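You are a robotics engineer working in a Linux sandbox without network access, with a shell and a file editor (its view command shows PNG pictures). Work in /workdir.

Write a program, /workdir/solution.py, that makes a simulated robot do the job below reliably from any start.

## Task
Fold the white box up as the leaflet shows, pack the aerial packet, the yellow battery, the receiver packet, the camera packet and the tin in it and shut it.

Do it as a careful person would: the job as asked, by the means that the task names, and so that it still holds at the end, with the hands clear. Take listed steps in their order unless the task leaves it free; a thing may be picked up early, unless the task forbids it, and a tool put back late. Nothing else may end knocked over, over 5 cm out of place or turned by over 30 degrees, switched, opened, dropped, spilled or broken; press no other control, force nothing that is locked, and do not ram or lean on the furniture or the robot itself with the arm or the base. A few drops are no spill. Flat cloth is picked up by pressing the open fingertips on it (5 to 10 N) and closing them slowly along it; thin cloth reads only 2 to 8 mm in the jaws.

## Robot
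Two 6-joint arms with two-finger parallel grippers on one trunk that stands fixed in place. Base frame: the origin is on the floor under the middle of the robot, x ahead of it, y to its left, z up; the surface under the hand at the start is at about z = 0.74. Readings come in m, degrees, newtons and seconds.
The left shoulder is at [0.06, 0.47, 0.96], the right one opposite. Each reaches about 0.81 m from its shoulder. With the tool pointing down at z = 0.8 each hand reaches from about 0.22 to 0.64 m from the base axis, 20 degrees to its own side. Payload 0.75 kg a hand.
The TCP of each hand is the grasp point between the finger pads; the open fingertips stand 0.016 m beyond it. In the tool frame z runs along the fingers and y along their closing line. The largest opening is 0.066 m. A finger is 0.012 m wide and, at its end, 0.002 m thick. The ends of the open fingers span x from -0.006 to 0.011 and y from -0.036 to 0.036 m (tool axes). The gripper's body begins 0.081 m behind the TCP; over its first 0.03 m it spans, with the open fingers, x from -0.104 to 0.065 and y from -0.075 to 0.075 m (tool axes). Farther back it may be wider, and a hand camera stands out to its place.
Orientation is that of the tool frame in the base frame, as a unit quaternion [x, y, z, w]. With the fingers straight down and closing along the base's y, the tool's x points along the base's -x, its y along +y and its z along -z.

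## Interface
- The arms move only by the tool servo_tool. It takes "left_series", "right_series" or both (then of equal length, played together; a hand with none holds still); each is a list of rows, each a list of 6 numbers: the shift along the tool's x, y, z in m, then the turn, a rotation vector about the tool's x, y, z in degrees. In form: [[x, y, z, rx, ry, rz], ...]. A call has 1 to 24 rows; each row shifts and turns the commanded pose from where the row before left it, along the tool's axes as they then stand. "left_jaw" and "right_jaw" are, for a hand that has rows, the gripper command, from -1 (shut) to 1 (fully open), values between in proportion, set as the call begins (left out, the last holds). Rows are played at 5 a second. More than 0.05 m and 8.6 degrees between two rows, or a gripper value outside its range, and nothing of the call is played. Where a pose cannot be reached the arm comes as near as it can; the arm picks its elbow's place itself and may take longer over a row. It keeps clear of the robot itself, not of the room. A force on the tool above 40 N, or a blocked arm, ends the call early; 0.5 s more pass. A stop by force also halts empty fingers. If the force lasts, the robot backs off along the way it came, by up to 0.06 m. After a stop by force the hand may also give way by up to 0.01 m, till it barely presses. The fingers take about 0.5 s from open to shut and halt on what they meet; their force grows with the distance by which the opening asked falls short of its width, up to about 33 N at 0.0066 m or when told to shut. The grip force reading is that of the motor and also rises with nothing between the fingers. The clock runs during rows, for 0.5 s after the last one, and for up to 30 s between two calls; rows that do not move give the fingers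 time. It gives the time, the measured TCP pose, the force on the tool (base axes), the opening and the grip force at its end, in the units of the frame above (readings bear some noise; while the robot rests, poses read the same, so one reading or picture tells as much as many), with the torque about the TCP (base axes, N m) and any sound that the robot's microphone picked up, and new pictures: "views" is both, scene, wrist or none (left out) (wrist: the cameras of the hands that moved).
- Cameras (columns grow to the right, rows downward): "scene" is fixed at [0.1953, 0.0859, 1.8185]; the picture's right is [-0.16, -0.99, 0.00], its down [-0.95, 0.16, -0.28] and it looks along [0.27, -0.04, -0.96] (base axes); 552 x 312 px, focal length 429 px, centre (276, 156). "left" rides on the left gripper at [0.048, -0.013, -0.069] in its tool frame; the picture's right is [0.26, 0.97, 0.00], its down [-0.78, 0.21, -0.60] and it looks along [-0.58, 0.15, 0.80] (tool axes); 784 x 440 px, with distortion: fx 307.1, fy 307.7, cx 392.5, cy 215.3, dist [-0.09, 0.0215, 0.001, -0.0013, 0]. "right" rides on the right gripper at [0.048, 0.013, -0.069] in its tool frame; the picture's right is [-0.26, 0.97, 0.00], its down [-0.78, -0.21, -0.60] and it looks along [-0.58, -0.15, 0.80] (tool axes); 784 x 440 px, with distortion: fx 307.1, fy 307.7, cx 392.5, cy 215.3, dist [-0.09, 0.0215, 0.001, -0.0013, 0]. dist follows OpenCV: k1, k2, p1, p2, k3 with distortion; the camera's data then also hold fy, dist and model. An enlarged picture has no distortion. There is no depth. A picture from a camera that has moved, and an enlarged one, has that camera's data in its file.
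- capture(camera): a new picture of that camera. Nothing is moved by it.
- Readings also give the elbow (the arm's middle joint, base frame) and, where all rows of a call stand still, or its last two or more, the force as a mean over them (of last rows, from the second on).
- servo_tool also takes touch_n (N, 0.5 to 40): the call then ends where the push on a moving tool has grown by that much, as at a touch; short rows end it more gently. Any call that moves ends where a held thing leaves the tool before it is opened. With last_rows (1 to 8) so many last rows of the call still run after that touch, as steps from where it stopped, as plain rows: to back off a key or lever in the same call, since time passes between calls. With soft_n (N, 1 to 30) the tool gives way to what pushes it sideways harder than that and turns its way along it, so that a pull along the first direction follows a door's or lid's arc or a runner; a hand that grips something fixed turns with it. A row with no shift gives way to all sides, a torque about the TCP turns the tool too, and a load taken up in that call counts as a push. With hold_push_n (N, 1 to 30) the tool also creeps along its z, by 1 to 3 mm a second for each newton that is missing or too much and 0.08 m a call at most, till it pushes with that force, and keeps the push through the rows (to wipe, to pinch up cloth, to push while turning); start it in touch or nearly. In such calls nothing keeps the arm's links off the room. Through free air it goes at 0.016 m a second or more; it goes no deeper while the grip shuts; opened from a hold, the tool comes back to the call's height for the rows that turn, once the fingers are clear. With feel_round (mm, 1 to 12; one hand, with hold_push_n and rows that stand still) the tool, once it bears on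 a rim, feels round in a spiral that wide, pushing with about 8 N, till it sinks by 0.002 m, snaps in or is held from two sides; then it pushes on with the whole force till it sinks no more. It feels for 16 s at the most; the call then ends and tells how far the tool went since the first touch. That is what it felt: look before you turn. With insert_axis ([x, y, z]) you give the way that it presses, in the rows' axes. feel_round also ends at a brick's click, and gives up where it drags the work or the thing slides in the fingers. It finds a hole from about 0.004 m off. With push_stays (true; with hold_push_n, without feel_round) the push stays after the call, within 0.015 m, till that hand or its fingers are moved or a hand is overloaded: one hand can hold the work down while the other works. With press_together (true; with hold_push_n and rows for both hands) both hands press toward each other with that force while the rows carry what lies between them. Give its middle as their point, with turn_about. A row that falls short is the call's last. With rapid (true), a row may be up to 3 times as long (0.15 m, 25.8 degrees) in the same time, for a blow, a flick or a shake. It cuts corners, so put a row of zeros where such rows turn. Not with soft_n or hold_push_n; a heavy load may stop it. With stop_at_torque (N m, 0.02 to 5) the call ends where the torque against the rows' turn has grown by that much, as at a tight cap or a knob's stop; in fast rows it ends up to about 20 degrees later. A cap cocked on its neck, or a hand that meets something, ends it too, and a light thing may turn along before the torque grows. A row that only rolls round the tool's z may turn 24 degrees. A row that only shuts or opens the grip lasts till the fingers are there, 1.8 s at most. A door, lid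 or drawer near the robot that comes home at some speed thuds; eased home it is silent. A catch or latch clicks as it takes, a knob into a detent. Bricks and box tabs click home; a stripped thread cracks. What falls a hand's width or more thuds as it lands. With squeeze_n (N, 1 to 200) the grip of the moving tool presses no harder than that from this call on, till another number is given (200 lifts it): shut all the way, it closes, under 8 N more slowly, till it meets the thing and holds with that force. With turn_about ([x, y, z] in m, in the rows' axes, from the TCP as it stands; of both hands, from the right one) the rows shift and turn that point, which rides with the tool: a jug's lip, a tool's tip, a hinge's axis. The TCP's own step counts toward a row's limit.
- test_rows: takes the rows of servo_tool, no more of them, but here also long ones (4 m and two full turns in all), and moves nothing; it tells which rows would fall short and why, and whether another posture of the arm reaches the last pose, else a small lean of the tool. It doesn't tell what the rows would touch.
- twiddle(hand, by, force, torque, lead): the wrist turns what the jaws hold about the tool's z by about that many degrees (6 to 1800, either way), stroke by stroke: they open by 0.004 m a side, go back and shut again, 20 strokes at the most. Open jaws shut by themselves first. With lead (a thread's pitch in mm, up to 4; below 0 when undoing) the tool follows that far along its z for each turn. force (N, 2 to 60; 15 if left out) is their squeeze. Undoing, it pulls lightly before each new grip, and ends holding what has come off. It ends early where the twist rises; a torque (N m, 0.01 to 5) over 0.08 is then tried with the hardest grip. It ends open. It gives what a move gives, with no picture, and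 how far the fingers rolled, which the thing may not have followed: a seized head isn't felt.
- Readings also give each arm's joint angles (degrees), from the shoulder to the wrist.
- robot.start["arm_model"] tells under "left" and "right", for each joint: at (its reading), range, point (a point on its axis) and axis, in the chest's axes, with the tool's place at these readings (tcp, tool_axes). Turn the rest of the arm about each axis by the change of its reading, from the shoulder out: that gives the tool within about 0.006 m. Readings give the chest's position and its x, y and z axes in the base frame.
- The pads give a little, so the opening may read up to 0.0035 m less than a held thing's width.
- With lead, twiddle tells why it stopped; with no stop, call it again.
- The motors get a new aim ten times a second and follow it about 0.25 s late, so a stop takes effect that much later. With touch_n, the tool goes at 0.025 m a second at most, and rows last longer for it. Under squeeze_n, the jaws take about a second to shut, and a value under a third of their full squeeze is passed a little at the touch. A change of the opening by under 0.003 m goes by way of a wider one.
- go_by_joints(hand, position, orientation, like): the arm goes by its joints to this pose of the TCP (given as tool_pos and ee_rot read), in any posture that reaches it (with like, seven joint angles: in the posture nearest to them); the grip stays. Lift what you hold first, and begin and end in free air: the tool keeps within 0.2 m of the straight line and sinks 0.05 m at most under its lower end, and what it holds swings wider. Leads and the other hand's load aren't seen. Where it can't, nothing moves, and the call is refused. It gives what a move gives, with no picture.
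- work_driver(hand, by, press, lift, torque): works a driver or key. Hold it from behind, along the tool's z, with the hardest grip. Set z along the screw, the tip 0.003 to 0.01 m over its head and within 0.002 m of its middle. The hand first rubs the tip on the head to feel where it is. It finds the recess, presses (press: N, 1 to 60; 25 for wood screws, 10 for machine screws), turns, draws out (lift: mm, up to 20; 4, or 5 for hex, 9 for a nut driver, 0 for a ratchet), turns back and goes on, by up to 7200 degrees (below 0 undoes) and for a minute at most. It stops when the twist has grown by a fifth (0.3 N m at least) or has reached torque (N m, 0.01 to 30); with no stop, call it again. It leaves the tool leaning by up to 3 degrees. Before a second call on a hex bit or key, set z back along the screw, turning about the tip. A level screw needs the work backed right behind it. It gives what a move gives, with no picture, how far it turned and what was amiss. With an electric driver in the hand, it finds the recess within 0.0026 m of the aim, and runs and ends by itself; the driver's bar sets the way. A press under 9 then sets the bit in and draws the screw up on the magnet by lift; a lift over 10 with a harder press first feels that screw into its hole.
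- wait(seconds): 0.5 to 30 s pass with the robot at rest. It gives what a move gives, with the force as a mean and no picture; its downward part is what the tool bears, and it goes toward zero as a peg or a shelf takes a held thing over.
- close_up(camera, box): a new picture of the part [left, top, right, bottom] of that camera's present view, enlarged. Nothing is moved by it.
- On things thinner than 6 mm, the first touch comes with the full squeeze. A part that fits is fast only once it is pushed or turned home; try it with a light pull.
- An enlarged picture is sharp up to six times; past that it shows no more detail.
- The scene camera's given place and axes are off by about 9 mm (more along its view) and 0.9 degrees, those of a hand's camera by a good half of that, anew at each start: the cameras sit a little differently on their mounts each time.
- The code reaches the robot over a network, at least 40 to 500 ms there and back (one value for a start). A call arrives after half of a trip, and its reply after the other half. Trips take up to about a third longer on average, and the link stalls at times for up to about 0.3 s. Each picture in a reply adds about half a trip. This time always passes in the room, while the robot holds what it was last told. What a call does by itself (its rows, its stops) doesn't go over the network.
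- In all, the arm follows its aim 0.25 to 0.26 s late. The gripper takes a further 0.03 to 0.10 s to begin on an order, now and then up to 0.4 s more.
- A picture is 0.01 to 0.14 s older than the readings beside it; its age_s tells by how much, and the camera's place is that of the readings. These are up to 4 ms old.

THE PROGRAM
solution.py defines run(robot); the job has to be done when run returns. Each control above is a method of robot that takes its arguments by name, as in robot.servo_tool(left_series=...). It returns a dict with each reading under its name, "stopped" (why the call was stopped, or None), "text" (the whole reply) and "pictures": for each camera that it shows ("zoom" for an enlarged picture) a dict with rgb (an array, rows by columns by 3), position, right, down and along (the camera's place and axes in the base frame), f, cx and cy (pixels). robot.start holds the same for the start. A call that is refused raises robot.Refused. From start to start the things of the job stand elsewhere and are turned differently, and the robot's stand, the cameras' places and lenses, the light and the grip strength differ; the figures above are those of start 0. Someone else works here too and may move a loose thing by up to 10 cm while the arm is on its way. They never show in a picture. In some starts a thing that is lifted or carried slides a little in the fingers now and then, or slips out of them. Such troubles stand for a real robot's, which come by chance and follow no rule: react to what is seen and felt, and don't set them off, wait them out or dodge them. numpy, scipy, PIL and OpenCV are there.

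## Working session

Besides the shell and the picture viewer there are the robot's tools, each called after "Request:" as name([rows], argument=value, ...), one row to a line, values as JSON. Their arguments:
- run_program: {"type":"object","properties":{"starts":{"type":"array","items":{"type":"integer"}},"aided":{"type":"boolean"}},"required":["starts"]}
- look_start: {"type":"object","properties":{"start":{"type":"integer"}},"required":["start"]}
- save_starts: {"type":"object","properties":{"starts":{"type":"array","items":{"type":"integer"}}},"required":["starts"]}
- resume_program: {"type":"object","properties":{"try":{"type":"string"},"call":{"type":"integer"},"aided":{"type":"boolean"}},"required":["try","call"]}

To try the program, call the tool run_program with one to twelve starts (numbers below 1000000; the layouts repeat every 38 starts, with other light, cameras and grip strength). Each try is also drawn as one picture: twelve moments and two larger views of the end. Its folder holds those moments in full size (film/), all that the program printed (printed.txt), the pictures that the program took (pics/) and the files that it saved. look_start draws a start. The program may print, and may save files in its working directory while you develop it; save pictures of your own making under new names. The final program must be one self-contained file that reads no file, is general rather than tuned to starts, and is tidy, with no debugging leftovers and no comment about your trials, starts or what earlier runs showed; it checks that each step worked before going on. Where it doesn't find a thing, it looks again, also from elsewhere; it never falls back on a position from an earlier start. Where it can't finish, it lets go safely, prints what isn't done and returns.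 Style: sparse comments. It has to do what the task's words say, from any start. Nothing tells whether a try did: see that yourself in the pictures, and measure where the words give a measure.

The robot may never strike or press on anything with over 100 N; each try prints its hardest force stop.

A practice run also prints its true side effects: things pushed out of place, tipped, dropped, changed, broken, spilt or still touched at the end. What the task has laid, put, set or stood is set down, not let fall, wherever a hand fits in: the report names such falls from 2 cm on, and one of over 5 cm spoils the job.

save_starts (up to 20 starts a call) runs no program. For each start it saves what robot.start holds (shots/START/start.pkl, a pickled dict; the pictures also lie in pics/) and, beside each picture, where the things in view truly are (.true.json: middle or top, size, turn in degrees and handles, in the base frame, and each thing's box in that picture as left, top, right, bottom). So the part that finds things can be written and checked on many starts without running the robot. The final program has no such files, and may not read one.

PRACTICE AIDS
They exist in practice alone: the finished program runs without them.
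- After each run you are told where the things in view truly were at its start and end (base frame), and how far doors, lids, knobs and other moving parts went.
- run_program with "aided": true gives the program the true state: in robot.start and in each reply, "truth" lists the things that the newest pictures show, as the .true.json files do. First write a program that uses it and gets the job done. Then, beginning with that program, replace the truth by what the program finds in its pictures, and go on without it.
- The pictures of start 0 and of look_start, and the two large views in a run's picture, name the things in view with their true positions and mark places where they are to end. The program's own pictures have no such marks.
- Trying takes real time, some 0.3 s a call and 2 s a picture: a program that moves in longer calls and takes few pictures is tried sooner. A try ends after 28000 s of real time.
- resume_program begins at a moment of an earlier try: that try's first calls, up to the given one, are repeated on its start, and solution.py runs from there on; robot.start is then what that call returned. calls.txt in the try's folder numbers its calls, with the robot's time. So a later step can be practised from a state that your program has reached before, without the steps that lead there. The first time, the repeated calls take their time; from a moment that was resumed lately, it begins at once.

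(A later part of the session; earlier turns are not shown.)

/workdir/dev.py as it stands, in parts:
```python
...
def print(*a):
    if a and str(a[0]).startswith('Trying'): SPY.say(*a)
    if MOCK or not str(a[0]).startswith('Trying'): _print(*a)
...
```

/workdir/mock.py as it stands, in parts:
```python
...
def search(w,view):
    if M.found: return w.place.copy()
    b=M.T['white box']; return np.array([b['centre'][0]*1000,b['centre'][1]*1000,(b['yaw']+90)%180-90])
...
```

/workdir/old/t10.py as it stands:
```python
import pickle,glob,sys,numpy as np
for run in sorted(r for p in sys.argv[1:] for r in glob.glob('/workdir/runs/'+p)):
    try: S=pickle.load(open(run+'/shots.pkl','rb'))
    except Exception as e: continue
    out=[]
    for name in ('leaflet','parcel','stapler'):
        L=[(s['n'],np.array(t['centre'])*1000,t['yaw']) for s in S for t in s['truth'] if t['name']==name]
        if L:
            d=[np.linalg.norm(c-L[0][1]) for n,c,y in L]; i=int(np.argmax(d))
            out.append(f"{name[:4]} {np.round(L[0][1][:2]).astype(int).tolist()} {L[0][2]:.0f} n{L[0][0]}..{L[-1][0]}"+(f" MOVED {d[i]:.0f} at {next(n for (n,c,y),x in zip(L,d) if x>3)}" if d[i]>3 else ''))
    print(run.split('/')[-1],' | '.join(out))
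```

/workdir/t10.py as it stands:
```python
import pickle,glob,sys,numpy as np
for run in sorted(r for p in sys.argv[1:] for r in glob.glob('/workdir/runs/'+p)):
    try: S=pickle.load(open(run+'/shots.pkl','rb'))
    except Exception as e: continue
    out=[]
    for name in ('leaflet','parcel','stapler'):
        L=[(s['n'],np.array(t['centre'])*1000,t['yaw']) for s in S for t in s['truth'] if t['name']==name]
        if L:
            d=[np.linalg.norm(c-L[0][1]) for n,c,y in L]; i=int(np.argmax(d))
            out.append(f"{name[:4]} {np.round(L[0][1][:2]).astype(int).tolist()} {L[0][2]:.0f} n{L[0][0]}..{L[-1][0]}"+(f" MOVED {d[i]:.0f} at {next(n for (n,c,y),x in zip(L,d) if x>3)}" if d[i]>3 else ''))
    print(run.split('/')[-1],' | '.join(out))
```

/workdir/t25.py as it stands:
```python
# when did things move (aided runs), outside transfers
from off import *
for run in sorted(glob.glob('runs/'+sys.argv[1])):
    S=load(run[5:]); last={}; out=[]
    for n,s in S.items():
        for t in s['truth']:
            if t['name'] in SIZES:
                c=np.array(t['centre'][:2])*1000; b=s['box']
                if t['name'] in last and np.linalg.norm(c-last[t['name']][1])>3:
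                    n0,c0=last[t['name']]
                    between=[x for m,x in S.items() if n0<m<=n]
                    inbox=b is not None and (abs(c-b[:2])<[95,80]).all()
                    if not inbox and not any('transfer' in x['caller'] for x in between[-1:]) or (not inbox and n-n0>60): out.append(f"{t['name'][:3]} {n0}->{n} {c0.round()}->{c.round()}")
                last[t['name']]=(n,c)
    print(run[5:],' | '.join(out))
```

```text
truly, at the start (base frame, m): white box middle [0.393, -0.015, 0.741], turned 14.0 degrees; aerial packet middle [0.553, 0.23, 0.751], turned -97.0 degrees; white box inside top [0.392, -0.013, 0.743], turned 14.0 degrees; receiver packet middle [0.618, 0.365, 0.75], turned -91.0 degrees; camera packet middle [0.423, 0.392, 0.751], turned -84.0 degrees; tin middle [0.357, -0.329, 0.751], turned 21.0 degrees; white box left front ear middle [0.297, -0.149, 0.741], turned to -0.0 degrees (shut 90.0, open 0.0); white box front wall middle [0.418, -0.117, 0.741], turned to -0.0 degrees (shut 90.0, open 0.0); white box wall top middle [0.425, -0.144, 0.741], turned to -0.0 degrees (shut 90.0, open 0.0); white box inner wall middle [0.431, -0.17, 0.741], turned to -0.0 degrees (shut 90.0, open 0.0); white box left side middle [0.271, -0.045, 0.741], turned to 0.0 degrees (shut 90.0, open 0.0); white box lid middle [0.343, 0.186, 0.741], turned to -0.0 degrees (shut 90.0, open 0.0); white box left lid wing middle [0.23, 0.161, 0.741], turned to 0.0 degrees (shut 90.0, open 0.0); white box back wall middle [0.367, 0.088, 0.741], turned to -0.0 degrees (shut 90.0, open 0.0); white box lid flap middle [0.32, 0.279, 0.741], turned to 0.0 degrees (shut 90.0, open 0.0); white box left back ear middle [0.246, 0.057, 0.741], turned to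 0.0 degrees (shut 90.0, open 0.0)
truly, at the end (base frame, m): white box middle [0.4, -0.062, 0.741], turned -4.0 degrees; white box inside top [0.401, -0.06, 0.743], turned -4.0 degrees; tin middle [0.459, -0.024, 0.754], turned 122.0 degrees; white box wall top middle [0.394, -0.14, 0.79], turned to 80.7 degrees (shut 90.0, open 0.0); white box front wall middle [0.394, -0.143, 0.766], turned to 89.5 degrees (shut 90.0, open 0.0); white box inner wall middle [0.395, -0.136, 0.767], turned to 98.7 degrees (shut 90.0, open 0.0); white box lid flap middle [0.395, -0.132, 0.765], turned to 85.0 degrees (shut 90.0, open 0.0); white box lid middle [0.401, -0.055, 0.787], turned to 94.3 degrees (shut 90.0, open 0.0); white box left lid wing middle [0.305, -0.05, 0.768], turned to 93.6 degrees (shut 90.0, open 0.0); white box left side middle [0.299, -0.054, 0.766], turned to 89.5 degrees (shut 90.0, open 0.0); white box right lid wing middle [0.496, -0.064, 0.768], turned to 93.5 degrees (shut 90.0, open 0.0); white box right side middle [0.502, -0.069, 0.766], turned to 89.5 degrees (shut 90.0, open 0.0); white box back wall middle [0.407, 0.021, 0.766], turned to 87.5 degrees (shut 90.0, open 0.0); white box right back ear middle [0.481, 0.011, 0.766], turned to 89.8 degrees (shut 90.0, open 0.0)
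truly, parts that move: white box left front ear turns from 90 (shut) to 0 (open) degrees: -0 at the start, -23.3 to 158.7 on the way, 89.6 at the end; white box front wall turns from 90 (shut) to 0 (open) degrees: -0 at the start, -0 to 90.9 on the way, 89.5 at the end; white box wall top turns from 90 (shut) to 0 (open) degrees: -0 at the start, -0.1 to 98.9 on the way, 80.7 at the end; white box inner wall turns from 90 (shut) to 0 (open) degrees: -0 at the start, -1.4 to 113.2 on the way, 98.7 at the end; white box left side turns from 90 (shut) to 0 (open) degrees: 0 at the start, 0 to 144.5 on the way, 89.5 at the end; white box lid turns from 90 (shut) to 0 (open) degrees: -0 at the start, -0.3 to 94.3 on the way, 94.3 at the end; white box left lid wing turns from 90 (shut) to 0 (open) degrees: 0 at the start, 0 to 161 on the way, 93.6 at the end; white box back wall turns from 90 (shut) to 0 (open) degrees: -0 at the start, -0.1 to 90.6 on the way, 87.5 at the end
 521   TRACK FAILED
 524   TRACK FAILED
The yellow battery slipped out of the fingers.
 988 DONE t=1359

start 85: the program ran to its end; ended at 1092 s after 749 calls; force stops 0; side effects: none; picture: runs/069_start85/film.png
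truly, at the start (base frame, m): white box middle [0.406, -0.065, 0.741], turned -5.0 degrees; aerial packet middle [0.555, 0.364, 0.751], turned 133.0 degrees; white box inside top [0.407, -0.064, 0.743], turned -5.0 degrees; yellow battery middle [0.314, -0.41, 0.75], turned 108.0 degrees; receiver packet middle [0.301, 0.372, 0.75], turned -95.0 degrees; camera packet middle [0.367, 0.508, 0.751], turned -70.0 degrees; tin middle [0.48, -0.374, 0.751], turned -159.0 degrees; white box front wall middle [0.397, -0.171, 0.741], turned to -0.0 degrees (shut 90.0, open 0.0); white box wall top middle [0.395, -0.198, 0.741], turned to -0.0 degrees (shut 90.0, open 0.0); white box inner wall middle [0.393, -0.225, 0.741], turned to -0.0 degrees (shut 90.0, open 0.0); white box lid middle [0.424, 0.14, 0.741], turned to 0.0 degrees (shut 90.0, open 0.0); white box left front ear middle [0.272, -0.162, 0.741], turned to -0.0 degrees (shut 90.0, open 0.0); white box left lid wing middle [0.309, 0.153, 0.741], turned to 0.0 degrees (shut 90.0, open 0.0); white box right front ear middle [0.522, -0.183, 0.741], turned to -0.0 degrees (shut 90.0, open 0.0); white box lid flap middle [0.432, 0.236, 0.741], turned to 0.0 degrees (shut 90.0, open 0.0); white box left side middle [0.281, -0.055, 0.741], turned to 0.0 degrees (shut 90.0, open 0.0)
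truly, at the end (base frame, m): white box middle [0.417, -0.061, 0.741], turned -1.0 degrees; white box inside top [0.417, -0.06, 0.743], turned -1.0 degrees; white box wall top middle [0.416, -0.14, 0.79], turned to 81.1 degrees (shut 90.0, open 0.0); white box front wall middle [0.416, -0.143, 0.766], turned to 89.5 degrees (shut 90.0, open 0.0); white box inner wall middle [0.416, -0.136, 0.767], turned to 98.0 degrees (shut 90.0, open 0.0); white box lid flap middle [0.417, -0.131, 0.763], turned to 85.0 degrees (shut 90.0, open 0.0); white box lid middle [0.418, -0.054, 0.786], turned to 94.8 degrees (shut 90.0, open 0.0); white box left side middle [0.316, -0.06, 0.766], turned to 89.6 degrees (shut 90.0, open 0.0); white box left lid wing middle [0.321, -0.055, 0.768], turned to 90.9 degrees (shut 90.0, open 0.0); white box right lid wing middle [0.514, -0.058, 0.768], turned to 93.0 degrees (shut 90.0, open 0.0); white box right side middle [0.519, -0.063, 0.766], turned to 89.6 degrees (shut 90.0, open 0.0); white box back wall middle [0.418, 0.021, 0.766], turned to 87.6 degrees (shut 90.0, open 0.0); white box right back ear middle [0.493, 0.016, 0.766], turned to 89.9 degrees (shut 90.0, open 0.0); leaflet middle [0.701, -0.015, 0.873], turned -84.0 degrees
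truly, parts that move: white box front wall turns from 90 (shut) to 0 (open) degrees: -0 at the start, -0 to 90.7 on the way, 89.5 at the end; white box wall top turns from 90 (shut) to 0 (open) degrees: -0 at the start, -0.1 to 98.8 on the way, 81.1 at the end; white box inner wall turns from 90 (shut) to 0 (open) degrees: -0 at the start, -0 to 110.7 on the way, 98 at the end; white box lid turns from 90 (shut) to 0 (open) degrees: 0 at the start, -0.3 to 94.8 on the way, 94.8 at the end; white box left front ear turns from 90 (shut) to 0 (open) degrees: -0 at the start, -24.4 to 161.1 on the way, 89.6 at the end; white box left lid wing turns from 90 (shut) to 0 (open) degrees: 0 at the start, 0 to 156 on the way, 90.9 at the end; white box right front ear turns from 90 (shut) to 0 (open) degrees: -0 at the start, -26.8 to 162.3 on the way, 89.6 at the end; white box lid flap turns from 90 (shut) to 0 (open) degrees: 0 at the start, -0.1 to 110.6 on the way, 85 at the end
 748 DONE t=1090

start 86: the program ran to its end; ended at 1294 s after 882 calls; force stops 1, the hardest at 40 N; side effects: none; picture: runs/069_start86/film.png
truly, at the start (base frame, m): white box middle [0.46, 0.026, 0.741], turned -23.0 degrees; aerial packet middle [0.542, 0.458, 0.751], turned -160.0 degrees; white box inside top [0.461, 0.027, 0.743], turned -23.0 degrees; yellow battery middle [0.512, -0.473, 0.75], turned 145.0 degrees; receiver packet middle [0.443, 0.437, 0.75], turned -150.0 degrees; camera packet middle [0.355, 0.319, 0.751], turned 109.0 degrees; tin middle [0.47, -0.305, 0.751], turned -180.0 degrees; white box left lid wing middle [0.435, 0.263, 0.741], turned to 0.0 degrees (shut 90.0, open 0.0); white box left back ear middle [0.385, 0.171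, 0.741], turned to 0.0 degrees (shut 90.0, open 0.0); white box left front ear middle [0.303, -0.025, 0.741], turned to -0.0 degrees (shut 90.0, open 0.0); white box lid middle [0.54, 0.216, 0.741], turned to 0.0 degrees (shut 90.0, open 0.0); white box inner wall middle [0.398, -0.122, 0.741], turned to -0.0 degrees (shut 90.0, open 0.0); white box wall top middle [0.408, -0.097, 0.741], turned to -0.0 degrees (shut 90.0, open 0.0); white box front wall middle [0.419, -0.072, 0.741], turned to -0.0 degrees (shut 90.0, open 0.0); white box back wall middle [0.501, 0.123, 0.741], turned to -0.0 degrees (shut 90.0, open 0.0); white box lid flap middle [0.577, 0.304, 0.741], turned to 0.0 degrees (shut 90.0, open 0.0)
truly, at the end (base frame, m): white box middle [0.406, -0.062, 0.741], turned -2.0 degrees; white box inside top [0.406, -0.06, 0.743], turned -2.0 degrees; tin middle [0.462, -0.023, 0.754], turned -143.0 degrees; white box wall top middle [0.403, -0.14, 0.79], turned to 80.9 degrees (shut 90.0, open 0.0); white box front wall middle [0.403, -0.144, 0.766], turned to 89.5 degrees (shut 90.0, open 0.0); white box inner wall middle [0.403, -0.137, 0.767], turned to 98.1 degrees (shut 90.0, open 0.0); white box lid flap middle [0.403, -0.132, 0.763], turned to 84.9 degrees (shut 90.0, open 0.0); white box lid middle [0.406, -0.055, 0.786], turned to 94.8 degrees (shut 90.0, open 0.0); white box left side middle [0.304, -0.059, 0.766], turned to 89.6 degrees (shut 90.0, open 0.0); white box right lid wing middle [0.502, -0.06, 0.768], turned to 93.4 degrees (shut 90.0, open 0.0); white box right side middle [0.507, -0.065, 0.766], turned to 89.6 degrees (shut 90.0, open 0.0); white box back wall middle [0.408, 0.021, 0.766], turned to 87.6 degrees (shut 90.0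, open 0.0); white box right back ear middle [0.483, 0.014, 0.766], turned to 89.9 degrees (shut 90.0, open 0.0)
truly, parts that move: white box left lid wing turns from 90 (shut) to 0 (open) degrees: 0 at the start, -0.1 to 168.3 on the way, 97.9 at the end; white box left back ear turns from 90 (shut) to 0 (open) degrees: 0 at the start, -6.9 to 162.9 on the way, 89.9 at the end; white box left front ear turns from 90 (shut) to 0 (open) degrees: -0 at the start, -6.9 to 162.7 on the way, 89.6 at the end; white box lid turns from 90 (shut) to 0 (open) degrees: 0 at the start, -0.2 to 94.8 on the way, 94.8 at the end; white box inner wall turns from 90 (shut) to 0 (open) degrees: -0 at the start, -1.5 to 110.7 on the way, 98.1 at the end; white box wall top turns from 90 (shut) to 0 (open) degrees: -0 at the start, -0.1 to 98 on the way, 80.9 at the end; white box front wall turns from 90 (shut) to 0 (open) degrees: -0 at the start, -0 to 91.1 on the way, 89.5 at the end; white box back wall turns from 90 (shut) to 0 (open) degrees: -0 at the start, -0.1 to 90.6 on the way, 87.6 at the end
 520   TRACK FAILED
 523   TRACK FAILED
 881 DONE t=1292

start 87: the program ran to its end; ended at 1561 s after 913 calls; force stops 0; side effects: none; picture: runs/069_start87/film.png
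truly, at the start (base frame, m): white box middle [0.419, 0.008, 0.741], turned -27.0 degrees; aerial packet middle [0.568, 0.382, 0.751], turned 122.0 degrees; white box inside top [0.42, 0.01, 0.743], turned -27.0 degrees; yellow battery middle [0.39, -0.326, 0.75], turned -42.0 degrees; receiver packet middle [0.296, 0.389, 0.75], turned 25.0 degrees; camera packet middle [0.476, 0.471, 0.751], turned 97.0 degrees; tin middle [0.605, -0.226, 0.751], turned -102.0 degrees; white box front wall middle [0.371, -0.086, 0.741], turned to -0.0 degrees (shut 90.0, open 0.0); white box wall top middle [0.358, -0.11, 0.741], turned to -0.0 degrees (shut 90.0, open 0.0); white box left lid wing middle [0.412, 0.247, 0.741], turned to 0.0 degrees (shut 90.0, open 0.0); white box inner wall middle [0.346, -0.134, 0.741], turned to -0.0 degrees (shut 90.0, open 0.0); white box left front ear middle [0.258, -0.03, 0.741], turned to -0.0 degrees (shut 90.0, open 0.0); white box left side middle [0.307, 0.066, 0.741], turned to 0.0 degrees (shut 90.0, open 0.0); white box left back ear middle [0.356, 0.159, 0.741], turned to 0.0 degrees (shut 90.0, open 0.0); white box right front ear middle [0.481, -0.145, 0.741], turned to -0.0 degrees (shut 90.0, open 0.0); white box lid middle [0.514, 0.191, 0.741], turned to 0.0 degrees (shut 90.0, open 0.0)
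truly, at the end (base frame, m): white box middle [0.41, -0.069, 0.741], turned -1.0 degrees; white box inside top [0.41, -0.068, 0.743], turned -1.0 degrees; white box wall top middle [0.408, -0.148, 0.79], turned to 80.5 degrees (shut 90.0, open 0.0); white box front wall middle [0.408, -0.151, 0.766], turned to 89.5 degrees (shut 90.0, open 0.0); white box inner wall middle [0.408, -0.144, 0.767], turned to 98.5 degrees (shut 90.0, open 0.0); white box lid flap middle [0.408, -0.14, 0.763], turned to 85.2 degrees (shut 90.0, open 0.0); white box lid middle [0.41, -0.062, 0.786], turned to 94.6 degrees (shut 90.0, open 0.0); white box left side middle [0.308, -0.067, 0.766], turned to 89.6 degrees (shut 90.0, open 0.0); white box right lid wing middle [0.506, -0.067, 0.768], turned to 93.7 degrees (shut 90.0, open 0.0); white box right side middle [0.512, -0.072, 0.766], turned to 89.6 degrees (shut 90.0, open 0.0); white box back wall middle [0.412, 0.013, 0.766], turned to 87.9 degrees (shut 90.0, open 0.0); white box right back ear middle [0.487, 0.007, 0.766], turned to 90.2 degrees (shut 90.0, open 0.0)
truly, parts that move: white box front wall turns from 90 (shut) to 0 (open) degrees: -0 at the start, -0 to 90.8 on the way, 89.5 at the end; white box wall top turns from 90 (shut) to 0 (open) degrees: -0 at the start, -0.7 to 98.5 on the way, 80.5 at the end; white box left lid wing turns from 90 (shut) to 0 (open) degrees: 0 at the start, 0 to 159.2 on the way, 93.1 at the end; white box inner wall turns from 90 (shut) to 0 (open) degrees: -0 at the start, -0.6 to 110.9 on the way, 98.5 at the end; white box left front ear turns from 90 (shut) to 0 (open) degrees: -0 at the start, -21.9 to 163.9 on the way, 89.6 at the end; white box left side turns from 90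 (shut) to 0 (open) degrees: 0 at the start, 0 to 144 on the way, 89.6 at the end; white box left back ear turns from 90 (shut) to 0 (open) degrees: 0 at the start, -21.9 to 162.3 on the way, 90.2 at the end; white box right front ear turns from 90 (shut) to 0 (open) degrees: -0 at the start, -22.5 to 164.1 on the way, 89.6 at the end
 912 DONE t=1559

start 100: the program ran to its end; ended at 1710 s after 1046 calls; force stops 1, the hardest at 52 N; side effects: none; picture: runs/069_start100/film.png
truly, at the start (base frame, m): white box middle [0.412, -0.004, 0.741], turned 156.0 degrees; aerial packet middle [0.514, 0.416, 0.751], turned -180.0 degrees; white box inside top [0.411, -0.006, 0.743], turned 156.0 degrees; yellow battery middle [0.54, -0.279, 0.75], turned 3.0 degrees; receiver packet middle [0.349, 0.418, 0.75], turned -70.0 degrees; camera packet middle [0.561, 0.234, 0.751], turned 0.0 degrees; white box inner wall middle [0.478, 0.142, 0.741], turned to -0.0 degrees (shut 90.0, open 0.0); white box right front ear middle [0.342, 0.146, 0.741], turned to -0.0 degrees (shut 90.0, open 0.0); white box wall top middle [0.467, 0.117, 0.741], turned to -0.0 degrees (shut 90.0, open 0.0); white box front wall middle [0.455, 0.092, 0.741], turned to -0.0 degrees (shut 90.0, open 0.0); white box back wall middle [0.368, -0.1, 0.741], turned to -0.0 degrees (shut 90.0, open 0.0); white box lid middle [0.326, -0.192, 0.741], turned to 0.0 degrees (shut 90.0, open 0.0); white box right back ear middle [0.254, -0.048, 0.741], turned to 0.0 degrees (shut 90.0, open 0.0); white box right side middle [0.297, 0.048, 0.741], turned to 0.0 degrees (shut 90.0, open 0.0); white box right lid wing middle [0.22, -0.147, 0.741], turned to 0.0 degrees (shut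 90.0, open 0.0); white box left back ear middle [0.482, -0.152, 0.741], turned to 0.0 degrees (shut 90.0, open 0.0)
truly, at the end (base frame, m): white box middle [0.405, 0.069, 0.741], turned -177.0 degrees; white box inside top [0.405, 0.068, 0.743], turned -177.0 degrees; white box wall top middle [0.402, 0.148, 0.79], turned to 82.3 degrees (shut 90.0, open 0.0); white box front wall middle [0.401, 0.151, 0.766], turned to 89.4 degrees (shut 90.0, open 0.0); white box inner wall middle [0.402, 0.144, 0.767], turned to 96.7 degrees (shut 90.0, open 0.0); white box lid flap middle [0.402, 0.14, 0.763], turned to 85.0 degrees (shut 90.0, open 0.0); white box lid middle [0.405, 0.063, 0.786], turned to 94.8 degrees (shut 90.0, open 0.0); white box right side middle [0.303, 0.065, 0.766], turned to 89.6 degrees (shut 90.0, open 0.0); white box right lid wing middle [0.311, 0.061, 0.768], turned to 99.8 degrees (shut 90.0, open 0.0); white box left lid wing middle [0.501, 0.069, 0.768], turned to 93.3 degrees (shut 90.0, open 0.0); white box left side middle [0.507, 0.074, 0.766], turned to 89.6 degrees (shut 90.0, open 0.0); white box back wall middle [0.409, -0.013, 0.766], turned to 87.7 degrees (shut 90.0, open 0.0); leaflet middle [0.758, -0.121, 0.873], turned -98.0 degrees
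truly, parts that move: white box inner wall turns from 90 (shut) to 0 (open) degrees: -0 at the start, -0 to 109.7 on the way, 96.7 at the end; white box right front ear turns from 90 (shut) to 0 (open) degrees: -0 at the start, -25.7 to 161.3 on the way, 89.6 at the end; white box wall top turns from 90 (shut) to 0 (open) degrees: -0 at the start, -0.2 to 98.9 on the way, 82.3 at the end; white box front wall turns from 90 (shut) to 0 (open) degrees: -0 at the start, -0 to 90.7 on the way, 89.4 at the end; white box back wall turns from 90 (shut) to 0 (open) degrees: -0 at the start, -0.1 to 90.6 on the way, 87.7 at the end; white box lid turns from 90 (shut) to 0 (open) degrees: 0 at the start, -0.3 to 94.8 on the way, 94.8 at the end; white box right back ear turns from 90 (shut) to 0 (open) degrees: 0 at the start, -25.6 to 162 on the way, 89.9 at the end; white box right side turns from 90 (shut) to 0 (open) degrees: 0 at the start, 0 to 145.3 on the way, 89.6 at the end
 649   TRACK FAILED
1045 DONE t=1708

start 106: the program ran to its end; ended at 1325 s after 880 calls; force stops 0; side effects: none; picture: runs/069_start106/film.png
truly, at the start (base frame, m): white box middle [0.408, 0.05, 0.741], turned -170.0 degrees; aerial packet middle [0.503, 0.484, 0.751], turned -77.0 degrees; white box inside top [0.408, 0.049, 0.743], turned -170.0 degrees; yellow battery middle [0.419, -0.447, 0.75], turned -175.0 degrees; receiver packet middle [0.528, 0.276, 0.75], turned 31.0 degrees; camera packet middle [0.339, 0.3, 0.751], turned 131.0 degrees; tin middle [0.3, -0.443, 0.751], turned -98.0 degrees; white box right back ear middle [0.303, -0.076, 0.741], turned to 0.0 degrees (shut 90.0, open 0.0); white box right lid wing middle [0.332, -0.176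, 0.741], turned to 0.0 degrees (shut 90.0, open 0.0); white box back wall middle [0.427, -0.054, 0.741], turned to -0.0 degrees (shut 90.0, open 0.0); white box lid middle [0.445, -0.153, 0.741], turned to 0.0 degrees (shut 90.0, open 0.0); white box right side middle [0.284, 0.028, 0.741], turned to 0.0 degrees (shut 90.0, open 0.0); white box lid flap middle [0.462, -0.247, 0.741], turned to 0.0 degrees (shut 90.0, open 0.0); white box right front ear middle [0.265, 0.134, 0.741], turned to -0.0 degrees (shut 90.0, open 0.0); white box wall top middle [0.384, 0.181, 0.741], turned to -0.0 degrees (shut 90.0, open 0.0); white box inner wall middle [0.379, 0.208, 0.741], turned to 0.0 degrees (shut 90.0, open 0.0)
truly, at the end (base frame, m): white box middle [0.42, 0.064, 0.741], turned 180.0 degrees; white box inside top [0.42, 0.062, 0.743], turned 180.0 degrees; white box wall top middle [0.42, 0.142, 0.79], turned to 81.4 degrees (shut 90.0, open 0.0); white box front wall middle [0.42, 0.145, 0.766], turned to 89.5 degrees (shut 90.0, open 0.0); white box inner wall middle [0.42, 0.138, 0.767], turned to 97.6 degrees (shut 90.0, open 0.0); white box lid flap middle [0.42, 0.134, 0.763], turned to 84.9 degrees (shut 90.0, open 0.0); white box lid middle [0.42, 0.057, 0.786], turned to 94.9 degrees (shut 90.0, open 0.0); white box right side middle [0.318, 0.064, 0.766], turned to 89.6 degrees (shut 90.0, open 0.0); white box right lid wing middle [0.324, 0.059, 0.768], turned to 93.4 degrees (shut 90.0, open 0.0); white box left lid wing middle [0.516, 0.059, 0.768], turned to 92.2 degrees (shut 90.0, open 0.0); white box left side middle [0.521, 0.064, 0.766], turned to 89.6 degrees (shut 90.0, open 0.0); white box back wall middle [0.42, -0.019, 0.766], turned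 to 87.6 degrees (shut 90.0, open 0.0); leaflet middle [0.719, -0.107, 0.873], turned -89.0 degrees; parcel middle [0.743, 0.43, 0.815], turned -86.0 degrees
truly, parts that move: white box right back ear turns from 90 (shut) to 0 (open) degrees: 0 at the start, -22.9 to 162.5 on the way, 89.3 at the end; white box right lid wing turns from 90 (shut) to 0 (open) degrees: 0 at the start, 0 to 160.3 on the way, 93.4 at the end; white box back wall turns from 90 (shut) to 0 (open) degrees: -0 at the start, -0.1 to 90.6 on the way, 87.6 at the end; white box lid turns from 90 (shut) to 0 (open) degrees: 0 at the start, -0.2 to 94.9 on the way, 94.9 at the end; white box right side turns from 90 (shut) to 0 (open) degrees: 0 at the start, 0 to 144.3 on the way, 89.6 at the end; white box lid flap turns from 90 (shut) to 0 (open) degrees: 0 at the start, -0.1 to 110.4 on the way, 84.9 at the end; white box right front ear turns from 90 (shut) to 0 (open) degrees: -0 at the start, -22.9 to 161.3 on the way, 89.6 at the end; white box wall top turns from 90 (shut) to 0 (open) degrees: -0 at the start, -0.1 to 98.8 on the way, 81.4 at the end
 879 DONE t=1323

start 107: the program ran to its end; ended at 1395 s after 927 calls; force stops 0; side effects: none; picture: runs/069_start107/film.png
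truly, at the start (base frame, m): white box middle [0.322, -0.138, 0.741], turned 11.0 degrees; aerial packet middle [0.303, 0.448, 0.751], turned -11.0 degrees; white box inside top [0.322, -0.137, 0.743], turned 11.0 degrees; yellow battery middle [0.504, -0.418, 0.75], turned 165.0 degrees; receiver packet middle [0.443, 0.185, 0.75], turned 58.0 degrees; camera packet middle [0.53, 0.219, 0.751], turned -149.0 degrees; tin middle [0.535, -0.274, 0.751], turned 82.0 degrees; white box front wall middle [0.342, -0.242, 0.741], turned to -0.0 degrees (shut 90.0, open 0.0); white box wall top middle [0.348, -0.269, 0.741], turned to -0.0 degrees (shut 90.0, open 0.0); white box right front ear middle [0.466, -0.22, 0.741], turned to -0.0 degrees (shut 90.0, open 0.0); white box right side middle [0.445, -0.114, 0.741], turned to 0.0 degrees (shut 90.0, open 0.0); white box inner wall middle [0.353, -0.295, 0.741], turned to -0.0 degrees (shut 90.0, open 0.0); white box back wall middle [0.302, -0.034, 0.741], turned to -0.0 degrees (shut 90.0, open 0.0); white box left front ear middle [0.22, -0.268, 0.741], turned to -0.0 degrees (shut 90.0, open 0.0); white box left side middle [0.199, -0.162, 0.741], turned to 0.0 degrees (shut 90.0, open 0.0); white box right back ear middle [0.425, -0.011, 0.741], turned to 0.0 degrees (shut 90.0, open 0.0)
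truly, at the end (base frame, m): white box middle [0.406, -0.064, 0.741], turned 0.0 degrees; white box inside top [0.406, -0.062, 0.743], turned 0.0 degrees; tin middle [0.46, -0.023, 0.754], turned 104.0 degrees; white box wall top middle [0.407, -0.143, 0.79], turned to 79.3 degrees (shut 90.0, open 0.0); white box front wall middle [0.407, -0.146, 0.766], turned to 89.5 degrees (shut 90.0, open 0.0); white box inner wall middle [0.407, -0.139, 0.767], turned to 99.7 degrees (shut 90.0, open 0.0); white box lid flap middle [0.407, -0.134, 0.763], turned to 84.9 degrees (shut 90.0, open 0.0); white box lid middle [0.406, -0.057, 0.786], turned to 94.9 degrees (shut 90.0, open 0.0); white box left side middle [0.304, -0.065, 0.766], turned to 89.6 degrees (shut 90.0, open 0.0); white box left lid wing middle [0.309, -0.06, 0.768], turned to 91.0 degrees (shut 90.0, open 0.0); white box right lid wing middle [0.502, -0.059, 0.768], turned to 92.8 degrees (shut 90.0, open 0.0); white box right side middle [0.508, -0.063, 0.766], turned to 89.6 degrees (shut 90.0, open 0.0); white box back wall middle [0.405, 0.019, 0.766], turned to 87.6 degrees (shut 90.0, open 0.0); white box right back ear middle [0.48, 0.015, 0.766], turned to 89.8 degrees (shut 90.0, open 0.0); parcel middle [0.743, 0.38, 0.815], turned -86.0 degrees; leaflet middle [0.712, -0.059, 0.873], turned -91.0 degrees
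truly, parts that move: white box front wall turns from 90 (shut) to 0 (open) degrees: -0 at the start, -0 to 90.8 on the way, 89.5 at the end; white box wall top turns from 90 (shut) to 0 (open) degrees: -0 at the start, -0.2 to 98.3 on the way, 79.3 at the end; white box right front ear turns from 90 (shut) to 0 (open) degrees: -0 at the start, -12.8 to 164.1 on the way, 89.6 at the end; white box right side turns from 90 (shut) to 0 (open) degrees: 0 at the start, 0 to 146.5 on the way, 89.6 at the end; white box inner wall turns from 90 (shut) to 0 (open) degrees: -0 at the start, -0.1 to 115.8 on the way, 99.7 at the end; white box back wall turns from 90 (shut) to 0 (open) degrees: -0 at the start, -0.1 to 90.6 on the way, 87.6 at the end; white box left front ear turns from 90 (shut) to 0 (open) degrees: -0 at the start, -22.6 to 157.9 on the way, 89.6 at the end; white box left side turns from 90 (shut) to 0 (open) degrees: 0 at the start, 0 to 144.2 on the way, 89.6 at the end
 926 DONE t=1393

start 102: the program ran to its end; ended at 1602 s after 1047 calls; force stops 0; side effects: none; picture: runs/069_start102/film.png
truly, at the start (base frame, m): white box middle [0.293, -0.151, 0.741], turned -22.0 degrees; aerial packet middle [0.472, 0.209, 0.751], turned 12.0 degrees; white box inside top [0.294, -0.149, 0.743], turned -22.0 degrees; yellow battery middle [0.441, -0.319, 0.75], turned -111.0 degrees; receiver packet middle [0.291, 0.215, 0.75], turned -5.0 degrees; camera packet middle [0.357, 0.326, 0.751], turned 90.0 degrees; tin middle [0.381, -0.508, 0.751], turned -109.0 degrees; white box lid middle [0.371, 0.04, 0.741], turned to 0.0 degrees (shut 90.0, open 0.0); white box left lid wing middle [0.265, 0.086, 0.741], turned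 to 0.0 degrees (shut 90.0, open 0.0); white box lid flap middle [0.407, 0.13, 0.741], turned to 0.0 degrees (shut 90.0, open 0.0); white box right side middle [0.41, -0.198, 0.741], turned to 0.0 degrees (shut 90.0, open 0.0); white box right front ear middle [0.37, -0.297, 0.741], turned to -0.0 degrees (shut 90.0, open 0.0); white box back wall middle [0.333, -0.053, 0.741], turned to -0.0 degrees (shut 90.0, open 0.0); white box front wall middle [0.254, -0.249, 0.741], turned to -0.0 degrees (shut 90.0, open 0.0); white box left back ear middle [0.216, -0.006, 0.741], turned to 0.0 degrees (shut 90.0, open 0.0); white box wall top middle [0.244, -0.274, 0.741], turned to -0.0 degrees (shut 90.0, open 0.0)
truly, at the end (base frame, m): white box middle [0.389, -0.064, 0.741], turned 0.0 degrees; white box inside top [0.389, -0.062, 0.743], turned 0.0 degrees; tin middle [0.444, -0.026, 0.754], turned -10.0 degrees; white box wall top middle [0.39, -0.143, 0.79], turned to 80.6 degrees (shut 90.0, open 0.0); white box front wall middle [0.39, -0.146, 0.766], turned to 89.5 degrees (shut 90.0, open 0.0); white box inner wall middle [0.39, -0.139, 0.767], turned to 98.4 degrees (shut 90.0, open 0.0); white box lid flap middle [0.39, -0.134, 0.763], turned to 84.9 degrees (shut 90.0, open 0.0); white box lid middle [0.389, -0.057, 0.786], turned to 94.9 degrees (shut 90.0, open 0.0); white box left side middle [0.288, -0.064, 0.766], turned to 89.6 degrees (shut 90.0, open 0.0); white box right lid wing middle [0.486, -0.059, 0.768], turned to 92.1 degrees (shut 90.0, open 0.0); white box right side middle [0.491, -0.064, 0.766], turned to 89.6 degrees (shut 90.0, open 0.0); leaflet middle [0.629, -0.156, 0.873], turned -87.0 degrees; white box back wall middle [0.389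, 0.019, 0.766], turned to 87.6 degrees (shut 90.0, open 0.0); white box right back ear middle [0.464, 0.015, 0.766], turned to 89.8 degrees (shut 90.0, open 0.0); parcel middle [0.693, 0.38, 0.815], turned -86.0 degrees
truly, parts that move: white box lid turns from 90 (shut) to 0 (open) degrees: 0 at the start, -0.3 to 94.9 on the way, 94.9 at the end; white box left lid wing turns from 90 (shut) to 0 (open) degrees: 0 at the start, 0 to 159 on the way, 92.7 at the end; white box lid flap turns from 90 (shut) to 0 (open) degrees: 0 at the start, -0.1 to 109.9 on the way, 84.9 at the end; white box right side turns from 90 (shut) to 0 (open) degrees: 0 at the start, 0 to 146.4 on the way, 89.6 at the end; white box right front ear turns from 90 (shut) to 0 (open) degrees: -0 at the start, -27.9 to 161.6 on the way, 89.6 at the end; white box back wall turns from 90 (shut) to 0 (open) degrees: -0 at the start, -0.1 to 90.6 on the way, 87.6 at the end; white box front wall turns from 90 (shut) to 0 (open) degrees: -0 at the start, -0 to 91.3 on the way, 89.5 at the end; white box left back ear turns from 90 (shut) to 0 (open) degrees: 0 at the start, -22.6 to 162.1 on the way, 89.8 at the end
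1046 DONE t=1600

start 108: the program ran to its end; ended at 1340 s after 931 calls; force stops 0; side effects: none; picture: runs/069_start108/film.png
truly, at the start (base frame, m): white box middle [0.351, -0.106, 0.741], turned 11.0 degrees; aerial packet middle [0.307, 0.334, 0.751], turned 102.0 degrees; white box inside top [0.351, -0.105, 0.743], turned 11.0 degrees; yellow battery middle [0.541, -0.366, 0.75], turned -165.0 degrees; receiver packet middle [0.472, 0.387, 0.75], turned 141.0 degrees; camera packet middle [0.439, 0.257, 0.751], turned -18.0 degrees; tin middle [0.447, -0.544, 0.751], turned 39.0 degrees; white box front wall middle [0.372, -0.21, 0.741], turned to -0.0 degrees (shut 90.0, open 0.0); white box wall top middle [0.377, -0.237, 0.741], turned to -0.0 degrees (shut 90.0, open 0.0); white box inner wall middle [0.383, -0.263, 0.741], turned to -0.0 degrees (shut 90.0, open 0.0); white box right front ear middle [0.495, -0.187, 0.741], turned to -0.0 degrees (shut 90.0, open 0.0); white box left front ear middle [0.249, -0.236, 0.741], turned to -0.0 degrees (shut 90.0, open 0.0); white box right side middle [0.474, -0.081, 0.741], turned to 0.0 degrees (shut 90.0, open 0.0); white box left side middle [0.228, -0.131, 0.741], turned to 0.0 degrees (shut 90.0, open 0.0); white box lid middle [0.31, 0.096, 0.741], turned to 0.0 degrees (shut 90.0, open 0.0); white box lid flap middle [0.291, 0.19, 0.741], turned to 0.0 degrees (shut 90.0, open 0.0)
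truly, at the end (base frame, m): white box middle [0.394, -0.067, 0.741], turned -1.0 degrees; white box inside top [0.394, -0.065, 0.743], turned -1.0 degrees; tin middle [0.451, -0.021, 0.754], turned 134.0 degrees; white box wall top middle [0.394, -0.146, 0.79], turned to 80.6 degrees (shut 90.0, open 0.0); white box front wall middle [0.394, -0.149, 0.766], turned to 89.5 degrees (shut 90.0, open 0.0); white box inner wall middle [0.394, -0.142, 0.767], turned to 98.8 degrees (shut 90.0, open 0.0); white box lid flap middle [0.394, -0.138, 0.763], turned to 84.8 degrees (shut 90.0, open 0.0); white box lid middle [0.394, -0.06, 0.786], turned to 94.6 degrees (shut 90.0, open 0.0); white box left side middle [0.293, -0.066, 0.766], turned to 89.6 degrees (shut 90.0, open 0.0); white box left lid wing middle [0.299, -0.062, 0.768], turned to 94.3 degrees (shut 90.0, open 0.0); white box right lid wing middle [0.491, -0.064, 0.768], turned to 92.1 degrees (shut 90.0, open 0.0); white box right side middle [0.496, -0.068, 0.766], turned to 89.6 degrees (shut 90.0, open 0.0); white box back wall middle [0.395, 0.015, 0.766], turned to 87.8 degrees (shut 90.0, open 0.0); white box right back ear middle [0.47, 0.01, 0.766], turned to 90.2 degrees (shut 90.0, open 0.0); leaflet middle [0.652, -0.079, 0.873], turned -104.0 degrees; parcel middle [0.693, 0.38, 0.815], turned -86.0 degrees
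truly, parts that move: white box front wall turns from 90 (shut) to 0 (open) degrees: -0 at the start, -0 to 90.8 on the way, 89.5 at the end; white box wall top turns from 90 (shut) to 0 (open) degrees: -0 at the start, -0.2 to 98.4 on the way, 80.6 at the end; white box inner wall turns from 90 (shut) to 0 (open) degrees: -0 at the start, -0.6 to 114.6 on the way, 98.8 at the end; white box right front ear turns from 90 (shut) to 0 (open) degrees: -0 at the start, -27.3 to 162.2 on the way, 89.6 at the end; white box left front ear turns from 90 (shut) to 0 (open) degrees: -0 at the start, -23.4 to 162.2 on the way, 89.6 at the end; white box right side turns from 90 (shut) to 0 (open) degrees: 0 at the start, 0 to 145.9 on the way, 89.6 at the end; white box left side turns from 90 (shut) to 0 (open) degrees: 0 at the start, 0 to 144.5 on the way, 89.6 at the end; white box lid turns from 90 (shut) to 0 (open) degrees: 0 at the start, -0.2 to 94.6 on the way, 94.6 at the end
 930 DONE t=1338
```

```bash
cd /workdir; python3 - <<'E'
import glob,re,numpy as np
L=[];C=[]
for f in sorted(glob.glob('runs/069_start*/log.txt')):
    for l in open(f):
        m=re.search(r"(lifted|carried) (\w+) 0.058 \['([\d.-]+)'\]",l)
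        if m: (L if m[1]=='lifted' else C).append((float(m[3]),m[2],f[14:17],l[:4]))
for n,A in(('lifted',L),('carried',C)):
    v=np.array([a[0] for a in A]); print(n,len(v),np.percentile(v,[0,10,50,90,100]),sorted(A)[:5],sorted(A)[-3:])
E
grep -n "Trying\|!!.*force" runs/069_start*/log.txt | cut -c1-220; python3 t10.py '069*' | tail -14; python3 t25.py '069*' | tail -20
```

```text
lifted 62 [52.   53.05 55.   57.   59.  ] [(52.0, 'cam', '106', ' 756'), (52.0, 'yel', '83/', ' 889'), (53.0, 'aer', '107', ' 724'), (53.0, 'cam', '76/', ' 698'), (53.0, 'cam', '86/', ' 761')] [(58.0, 'rec', '86/', ' 733'), (59.0, 'aer', '100', ' 831'), (59.0, 'aer', '86/', ' 676')]
carried 62 [55.5  60.   63.5  66.95 68.  ] [(55.5, 'yel', '108', ' 737'), (58.0, 'rec', '86/', ' 735'), (58.0, 'tin', '108', ' 839'), (59.0, 'aer', '102', ' 842'), (59.0, 'rec', '83/', ' 781')] [(68.0, 'rec', '107', ' 784'), (68.0, 'rec', '79/', ' 595'), (68.0, 'tin', '79/', ' 648')]
runs/069_start100/log.txt:592: 649 Trying again: the box is not where it was
runs/069_start100/log.txt:621: 684 !! stopped in row 15 (right hand): the force on the tool passed its limit at 52 N (the readings are fro
runs/069_start100/log.txt:622: 684 Trying again: stopped in row 15 (right hand): the force on the tool passed its limit at 52 N (the readings are from after the stop); the commanded pose is now the measured one
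runs/069_start102/log.txt:40:  53 Trying again: the camera packet was not gripped
runs/069_start106/log.txt:57:  86 Trying again: the camera packet was not gripped
runs/069_start107/log.txt:65: 104 Trying again: the camera packet was not gripped
runs/069_start108/log.txt:669: 760 Trying again: the receiver packet was not gripped
runs/069_start83/log.txt:41:  53 Trying again: the tin was not gripped
runs/069_start83/log.txt:624: 715 Trying again: the yellow battery was not gripped
runs/069_start83/log.txt:631: 731 Trying again: the yellow battery was not gripped
runs/069_start83/log.txt:638: 747 Trying again: the yellow battery was not gripped
runs/069_start83/log.txt:645: 763 Trying again: the yellow battery was not gripped
runs/069_start86/log.txt:483: 525 !! stopped in row 3 (right hand): the force on the tool passed its limit at 40 N (the readings are from
runs/069_start86/log.txt:484: 525 Trying again: stopped in row 3 (right hand): the force on the tool passed its limit at 40 N (the readings are from after the stop); the commanded pose is now the measured one
069_start100 leaf [758, -121] -98 n535..564 | parc [793, 430] -86 n821..821
069_start102 leaf [629, -156] -87 n5..973 | parc [693, 380] -86 n36..945
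069_start106 leaf [719, -107] -89 n496..525 | parc [743, 430] -86 n48..746
069_start107 leaf [712, -59] -91 n45..45 | parc [743, 380] -86 n93..800
069_start108 leaf [652, -79] -104 n32..857 | parc [693, 380] -86 n36..766 | stap [733, -530] -75 n727..826
069_start76 
069_start79 parc [793, 430] -86 n528..528
069_start82 parc [793, 480] -86 n613..613
069_start83 parc [793, 480] -86 n124..770
069_start85 parc [743, 480] -86 n530..530
069_start86 parc [843, 430] -86 n666..666
069_start87 parc [793, 430] -86 n702..786
069_start100 
069_start102 
069_start106 
069_start107 
069_start108 
069_start76 
069_start79 
069_start82 
069_start83 
069_start85 
069_start86 
069_start87 
```

```bash
cd /workdir && p(){ awk -v a=$2 -v b=$3 '$1>=a && $1<=b' runs/069_start$1/log.txt | cut -c1-${4:-190}; echo ----; }; p 83 700 790 150; p 83 880 915 150; p 83 512 530
```

```text
 700 shot r pack_one/transfer/close_look true front=90 rim=80 flap=51 NBE=87 NW=94 FFE=90 FW=94
 700   things yel [497 -400]59 e[-13 -2]0
 703 shot r pack_one/transfer/locate true front=90 rim=80 inner=99 NS=89 NFE=90 NBE=87 FS=89 FFE=90 FBE=86
 703   accept 0.65 45 place [393.1 -66.6  -3. ] err [-8.9 -4.6  0. ] 
 703 locate [393.1 -66.6  -3. ]
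 703 transfer yellow battery True [121 -328 10]
 704 CK pack_one t=966
 707 shot r transfer/prepare/close_look true front=90 rim=80 inner=99 flap=51 NBE=87 NW=94 FFE=90
 707   things yel [499 -401]58 e[-11 -3]-1
 709     r [123 -329 81] w66 F[-5 -2 0] raw5 front=90 rim=80 inner=99 flap=51 NBE=87 NW=94 FFE=90
 714   lower None miss [-2 0 0] F [0 0 2] w66 at [500 -399 763]
 715 Trying again: the yellow battery was not gripped
 718 CK pack_one t=986
 720     r [117 -362 107] w66 F[5 1 -2] raw6 front=90 rim=80 inner=99 flap=51 NBE=87 NW=94 FFE=90
 722 shot r transfer/prepare/close_look true front=90 rim=80 inner=99 flap=51 NBE=87 NW=94 FFE=90
 722   things yel [499 -402]58 e[-11 -3]0
 724     r [122 -330 81] w66 F[-6 -1 1] raw6 front=90 rim=80 inner=99 flap=51 NBE=87 NW=94 FFE=90
 730   lower None miss [1 -0 0] F [-3 -1 3] w66 at [500 -400 763]
 731 Trying again: the yellow battery was not gripped
 734 CK pack_one t=1005
 736     r [116 -364 106] w66 F[5 1 -1] raw6 front=90 rim=80 inner=99 flap=51 NBE=87 NW=94 FFE=90
 738 shot r transfer/prepare/close_look true front=90 rim=80 inner=99 flap=51 NBE=87 NW=94 FFE=90
 738   things yel [499 -402]59 e[-11 -3]-0
 740     r [122 -330 80] w66 F[-5 -2 1] raw6 front=90 rim=80 inner=99 flap=51 NBE=87 NW=94 FFE=90
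 746   lower None miss [0 1 -0] F [-4 -1 1] w66 at [500 -399 763]
 747 Trying again: the yellow battery was not gripped
 750 CK pack_one t=1024
 752     r [117 -364 107] w66 F[5 1 -2] raw7 front=90 rim=80 inner=99 flap=51 NBE=87 NW=94 FFE=90
 754 shot r transfer/prepare/close_look true front=90 rim=80 inner=99 flap=51 NBE=87 NW=94 FFE=90
 754   things yel [499 -402]59 e[-11 -3]0
 756     r [123 -329 81] w66 F[-4 -2 1] raw4 front=90 rim=80 inner=99 flap=51 NBE=87 NW=94 FFE=90
 762   lower None miss [1 0 0] F [-3 -1 2] w66 at [501 -400 763]
 763 Trying again: the yellow battery was not gripped
 766 CK pack_one t=1043
 766 transfer receiver packet False [199 438 10]
 770 shot l transfer/prepare/close_look true front=90 rim=80 inner=99 flap=51 NS=89 NFE=90 FS=89 FFE=90
 770   things rec [615 359]89 e[-3 -6]0
 772     l [201 437 78] w66 F[5 0 -2] raw7 front=90 rim=80 inner=99 flap=51 NS=89 NFE=90 FS=89 FFE=90
 778   lower None miss [1 2 -0] F [-1 1 3] w66 at [613 359 764]
 780   lifted rec 0.058 ['55.0'] [402. -62.  -3.]
 781   carried rec 0.058 ['59.0'] [402. -62.  -3.]
 786   lower None miss [-1 -1 1] F [0 0 2] w52 at [519 339 764]
 788     l [108 418 91] w61 F[-0 0 -2] raw2 front=90 rim=80 inner=99 flap=51 NS=89 NFE=90 NW=94 FFE=90
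 790     l [80 406 108] w66 F[-4 1 0] raw5 front=90 rim=80 inner=99 flap=51 NS=89 NFE=90 NW=94 FFE=90
----
 880 shot r transfer/prepare/close_look true flap=51 NBE=87 NW=94 FFE=90 FBE=86 FW=94
 880   things yel [497 -405]59 e[-13 -4]-0*
 882     r [128 -333 80] w61 F[-0 -1 1] raw2 front=90 rim=80 inner=99 flap=51 NW=94 FFE=90 FW=94
 887   lower None miss [-0 0 1] F [-0 0 2] w61 at [499 -403 763]
 889   lifted yel 0.058 ['52.0'] [394. -63.  -3.]
 890   carried yel 0.058 ['63.0'] [394. -63.  -3.]
 895   lower None miss [0 -1 1] F [1 2 12] w20 at [442 -91 766]
 897     r [57 -26 93] w28 F[1 -0 -3] raw3 front=90 rim=80 inner=99 NS=89 NFE=90 FS=89 FFE=90 FBE=86
 899     r [67 -58 113] w66 F[4 4 -1] raw7 front=90 rim=80 inner=99 flap=51 NS=89 NFE=90 FS=89 FFE=90 FBE=86
 901 shot r pack_one/transfer/close_look true front=90 rim=80 inner=99 flap=51 NS=89 NFE=90 FS=89 FFE=90 FBE=86
 901   accept 0.61 102 place [387.4 -65.3  -3.3] err [-6.6 -2.3 -0.3] 
 901   things yel [443 -88]87 e[-7 1]0 | tin [445 -27]186 e[-6 -2]63
 901 transfer yellow battery True [57 -19 14]
 904 shot r attempt/check/top_view true front=90 rim=80 inner=99 flap=51 NS=89 NFE=90 FS=89 FFE=90 FBE=86
 904   accept 0.62 136 place [387.  -64.2  -3.4] err [-7.  -1.2 -0.4] 
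 908 shot l attempt/check/close_look true front=90 rim=80 inner=99 NS=89 NFE=90 NBE=87 FS=89 FBE=86
 908   accept 0.47 77 place [385.4 -65.2  -3.2] err [-8.6 -2.2 -0.2] 
 908   things aer [382 -66]87 e[-7 -2]-1 | rec [332 -96]88 e[-7 -5]0 | cam [336 -26]88 e[-7 -2]0
 912 shot r attempt/check/close_look true front=90 rim=80 inner=99 flap=51 NS=89 NFE=90 FS=89 FFE=90 FBE=86
 912   accept 0.62 100 place [387.1 -65.5  -3.3] err [-6.9 -2.5 -0.3] 
 912   things yel [443 -89]87 e[-7 -0]-0 | tin [444 -28]46 e[-7 -3]-77
 912 == shut the lid t=1237
 913 CK stage t=1239
 914 CK ensure t=1240
----
 512     l [-102 240 14] w66 F[-10 -0 -7] raw12 | r [-4 197 6] w0 F[7 4 24] raw25 inner=99 NS=89 NBE=87 NW=12 FS=89 FW=94
 513     l [-102 239 16] w66 F[-12 -1 -8] raw14 | r [-4 197 6] w0 F[10 7 24] raw27 inner=99 NS=89 NBE=87 NW=15 FS=89 FW=94
 514     l [-101 239 18] w66 F[-12 -0 -7] raw14 | r [-4 197 6] w0 F[9 8 24] raw28 inner=99 NS=89 NBE=87 NW=18 FS=89 FW=94
 515     l [-99 239 22] w66 F[-12 -0 -6] raw14 | r [-3 196 6] w0 F[10 5 24] raw27 inner=99 NS=89 NBE=87 NW=22 FS=89 FW=94
 515 pry near wing (10, 20) True turned 23 push 10 give 3 inner=99 NS=89 NBE=87 NW=22 FS=89 FW=94
 516     l [-57 241 19] w66 F[-26 5 8] raw27 | r [30 175 7] w0 F[16 -6 24] raw30 inner=99 NS=89 NBE=87 NW=7 FS=89 FW=94
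 518     l [-95 242 110] w66 F[1 -0 -3] raw3 | r [26 177 7] w0 F[7 -8 26] raw29 inner=99 NS=89 NBE=87 NW=14 FS=89 FW=94
 521 shot l survey/<genexpr>/top_view true inner=99 NS=89 NBE=87 NW=14 FS=89 FW=94
 521   TRACK FAILED
 524 shot l survey/<genexpr>/top_view true inner=99 NS=89 NBE=87 NW=14 FS=89 FW=94
 524   TRACK FAILED
 526     r [6 195 101] w0 F[1 0 -2] raw3 rim=80 NS=89 NBE=87 NW=14 FS=89 FW=94
 530 shot l attempt/find_box/wide_view true front=90 rim=80 inner=99 NS=89 NFE=90 NBE=87 FS=89 FFE=90
 530   accept 0.46 132 place [382.7 -70.8  -9.8] err [-8.3 -1.8 -0.8] 
----
```

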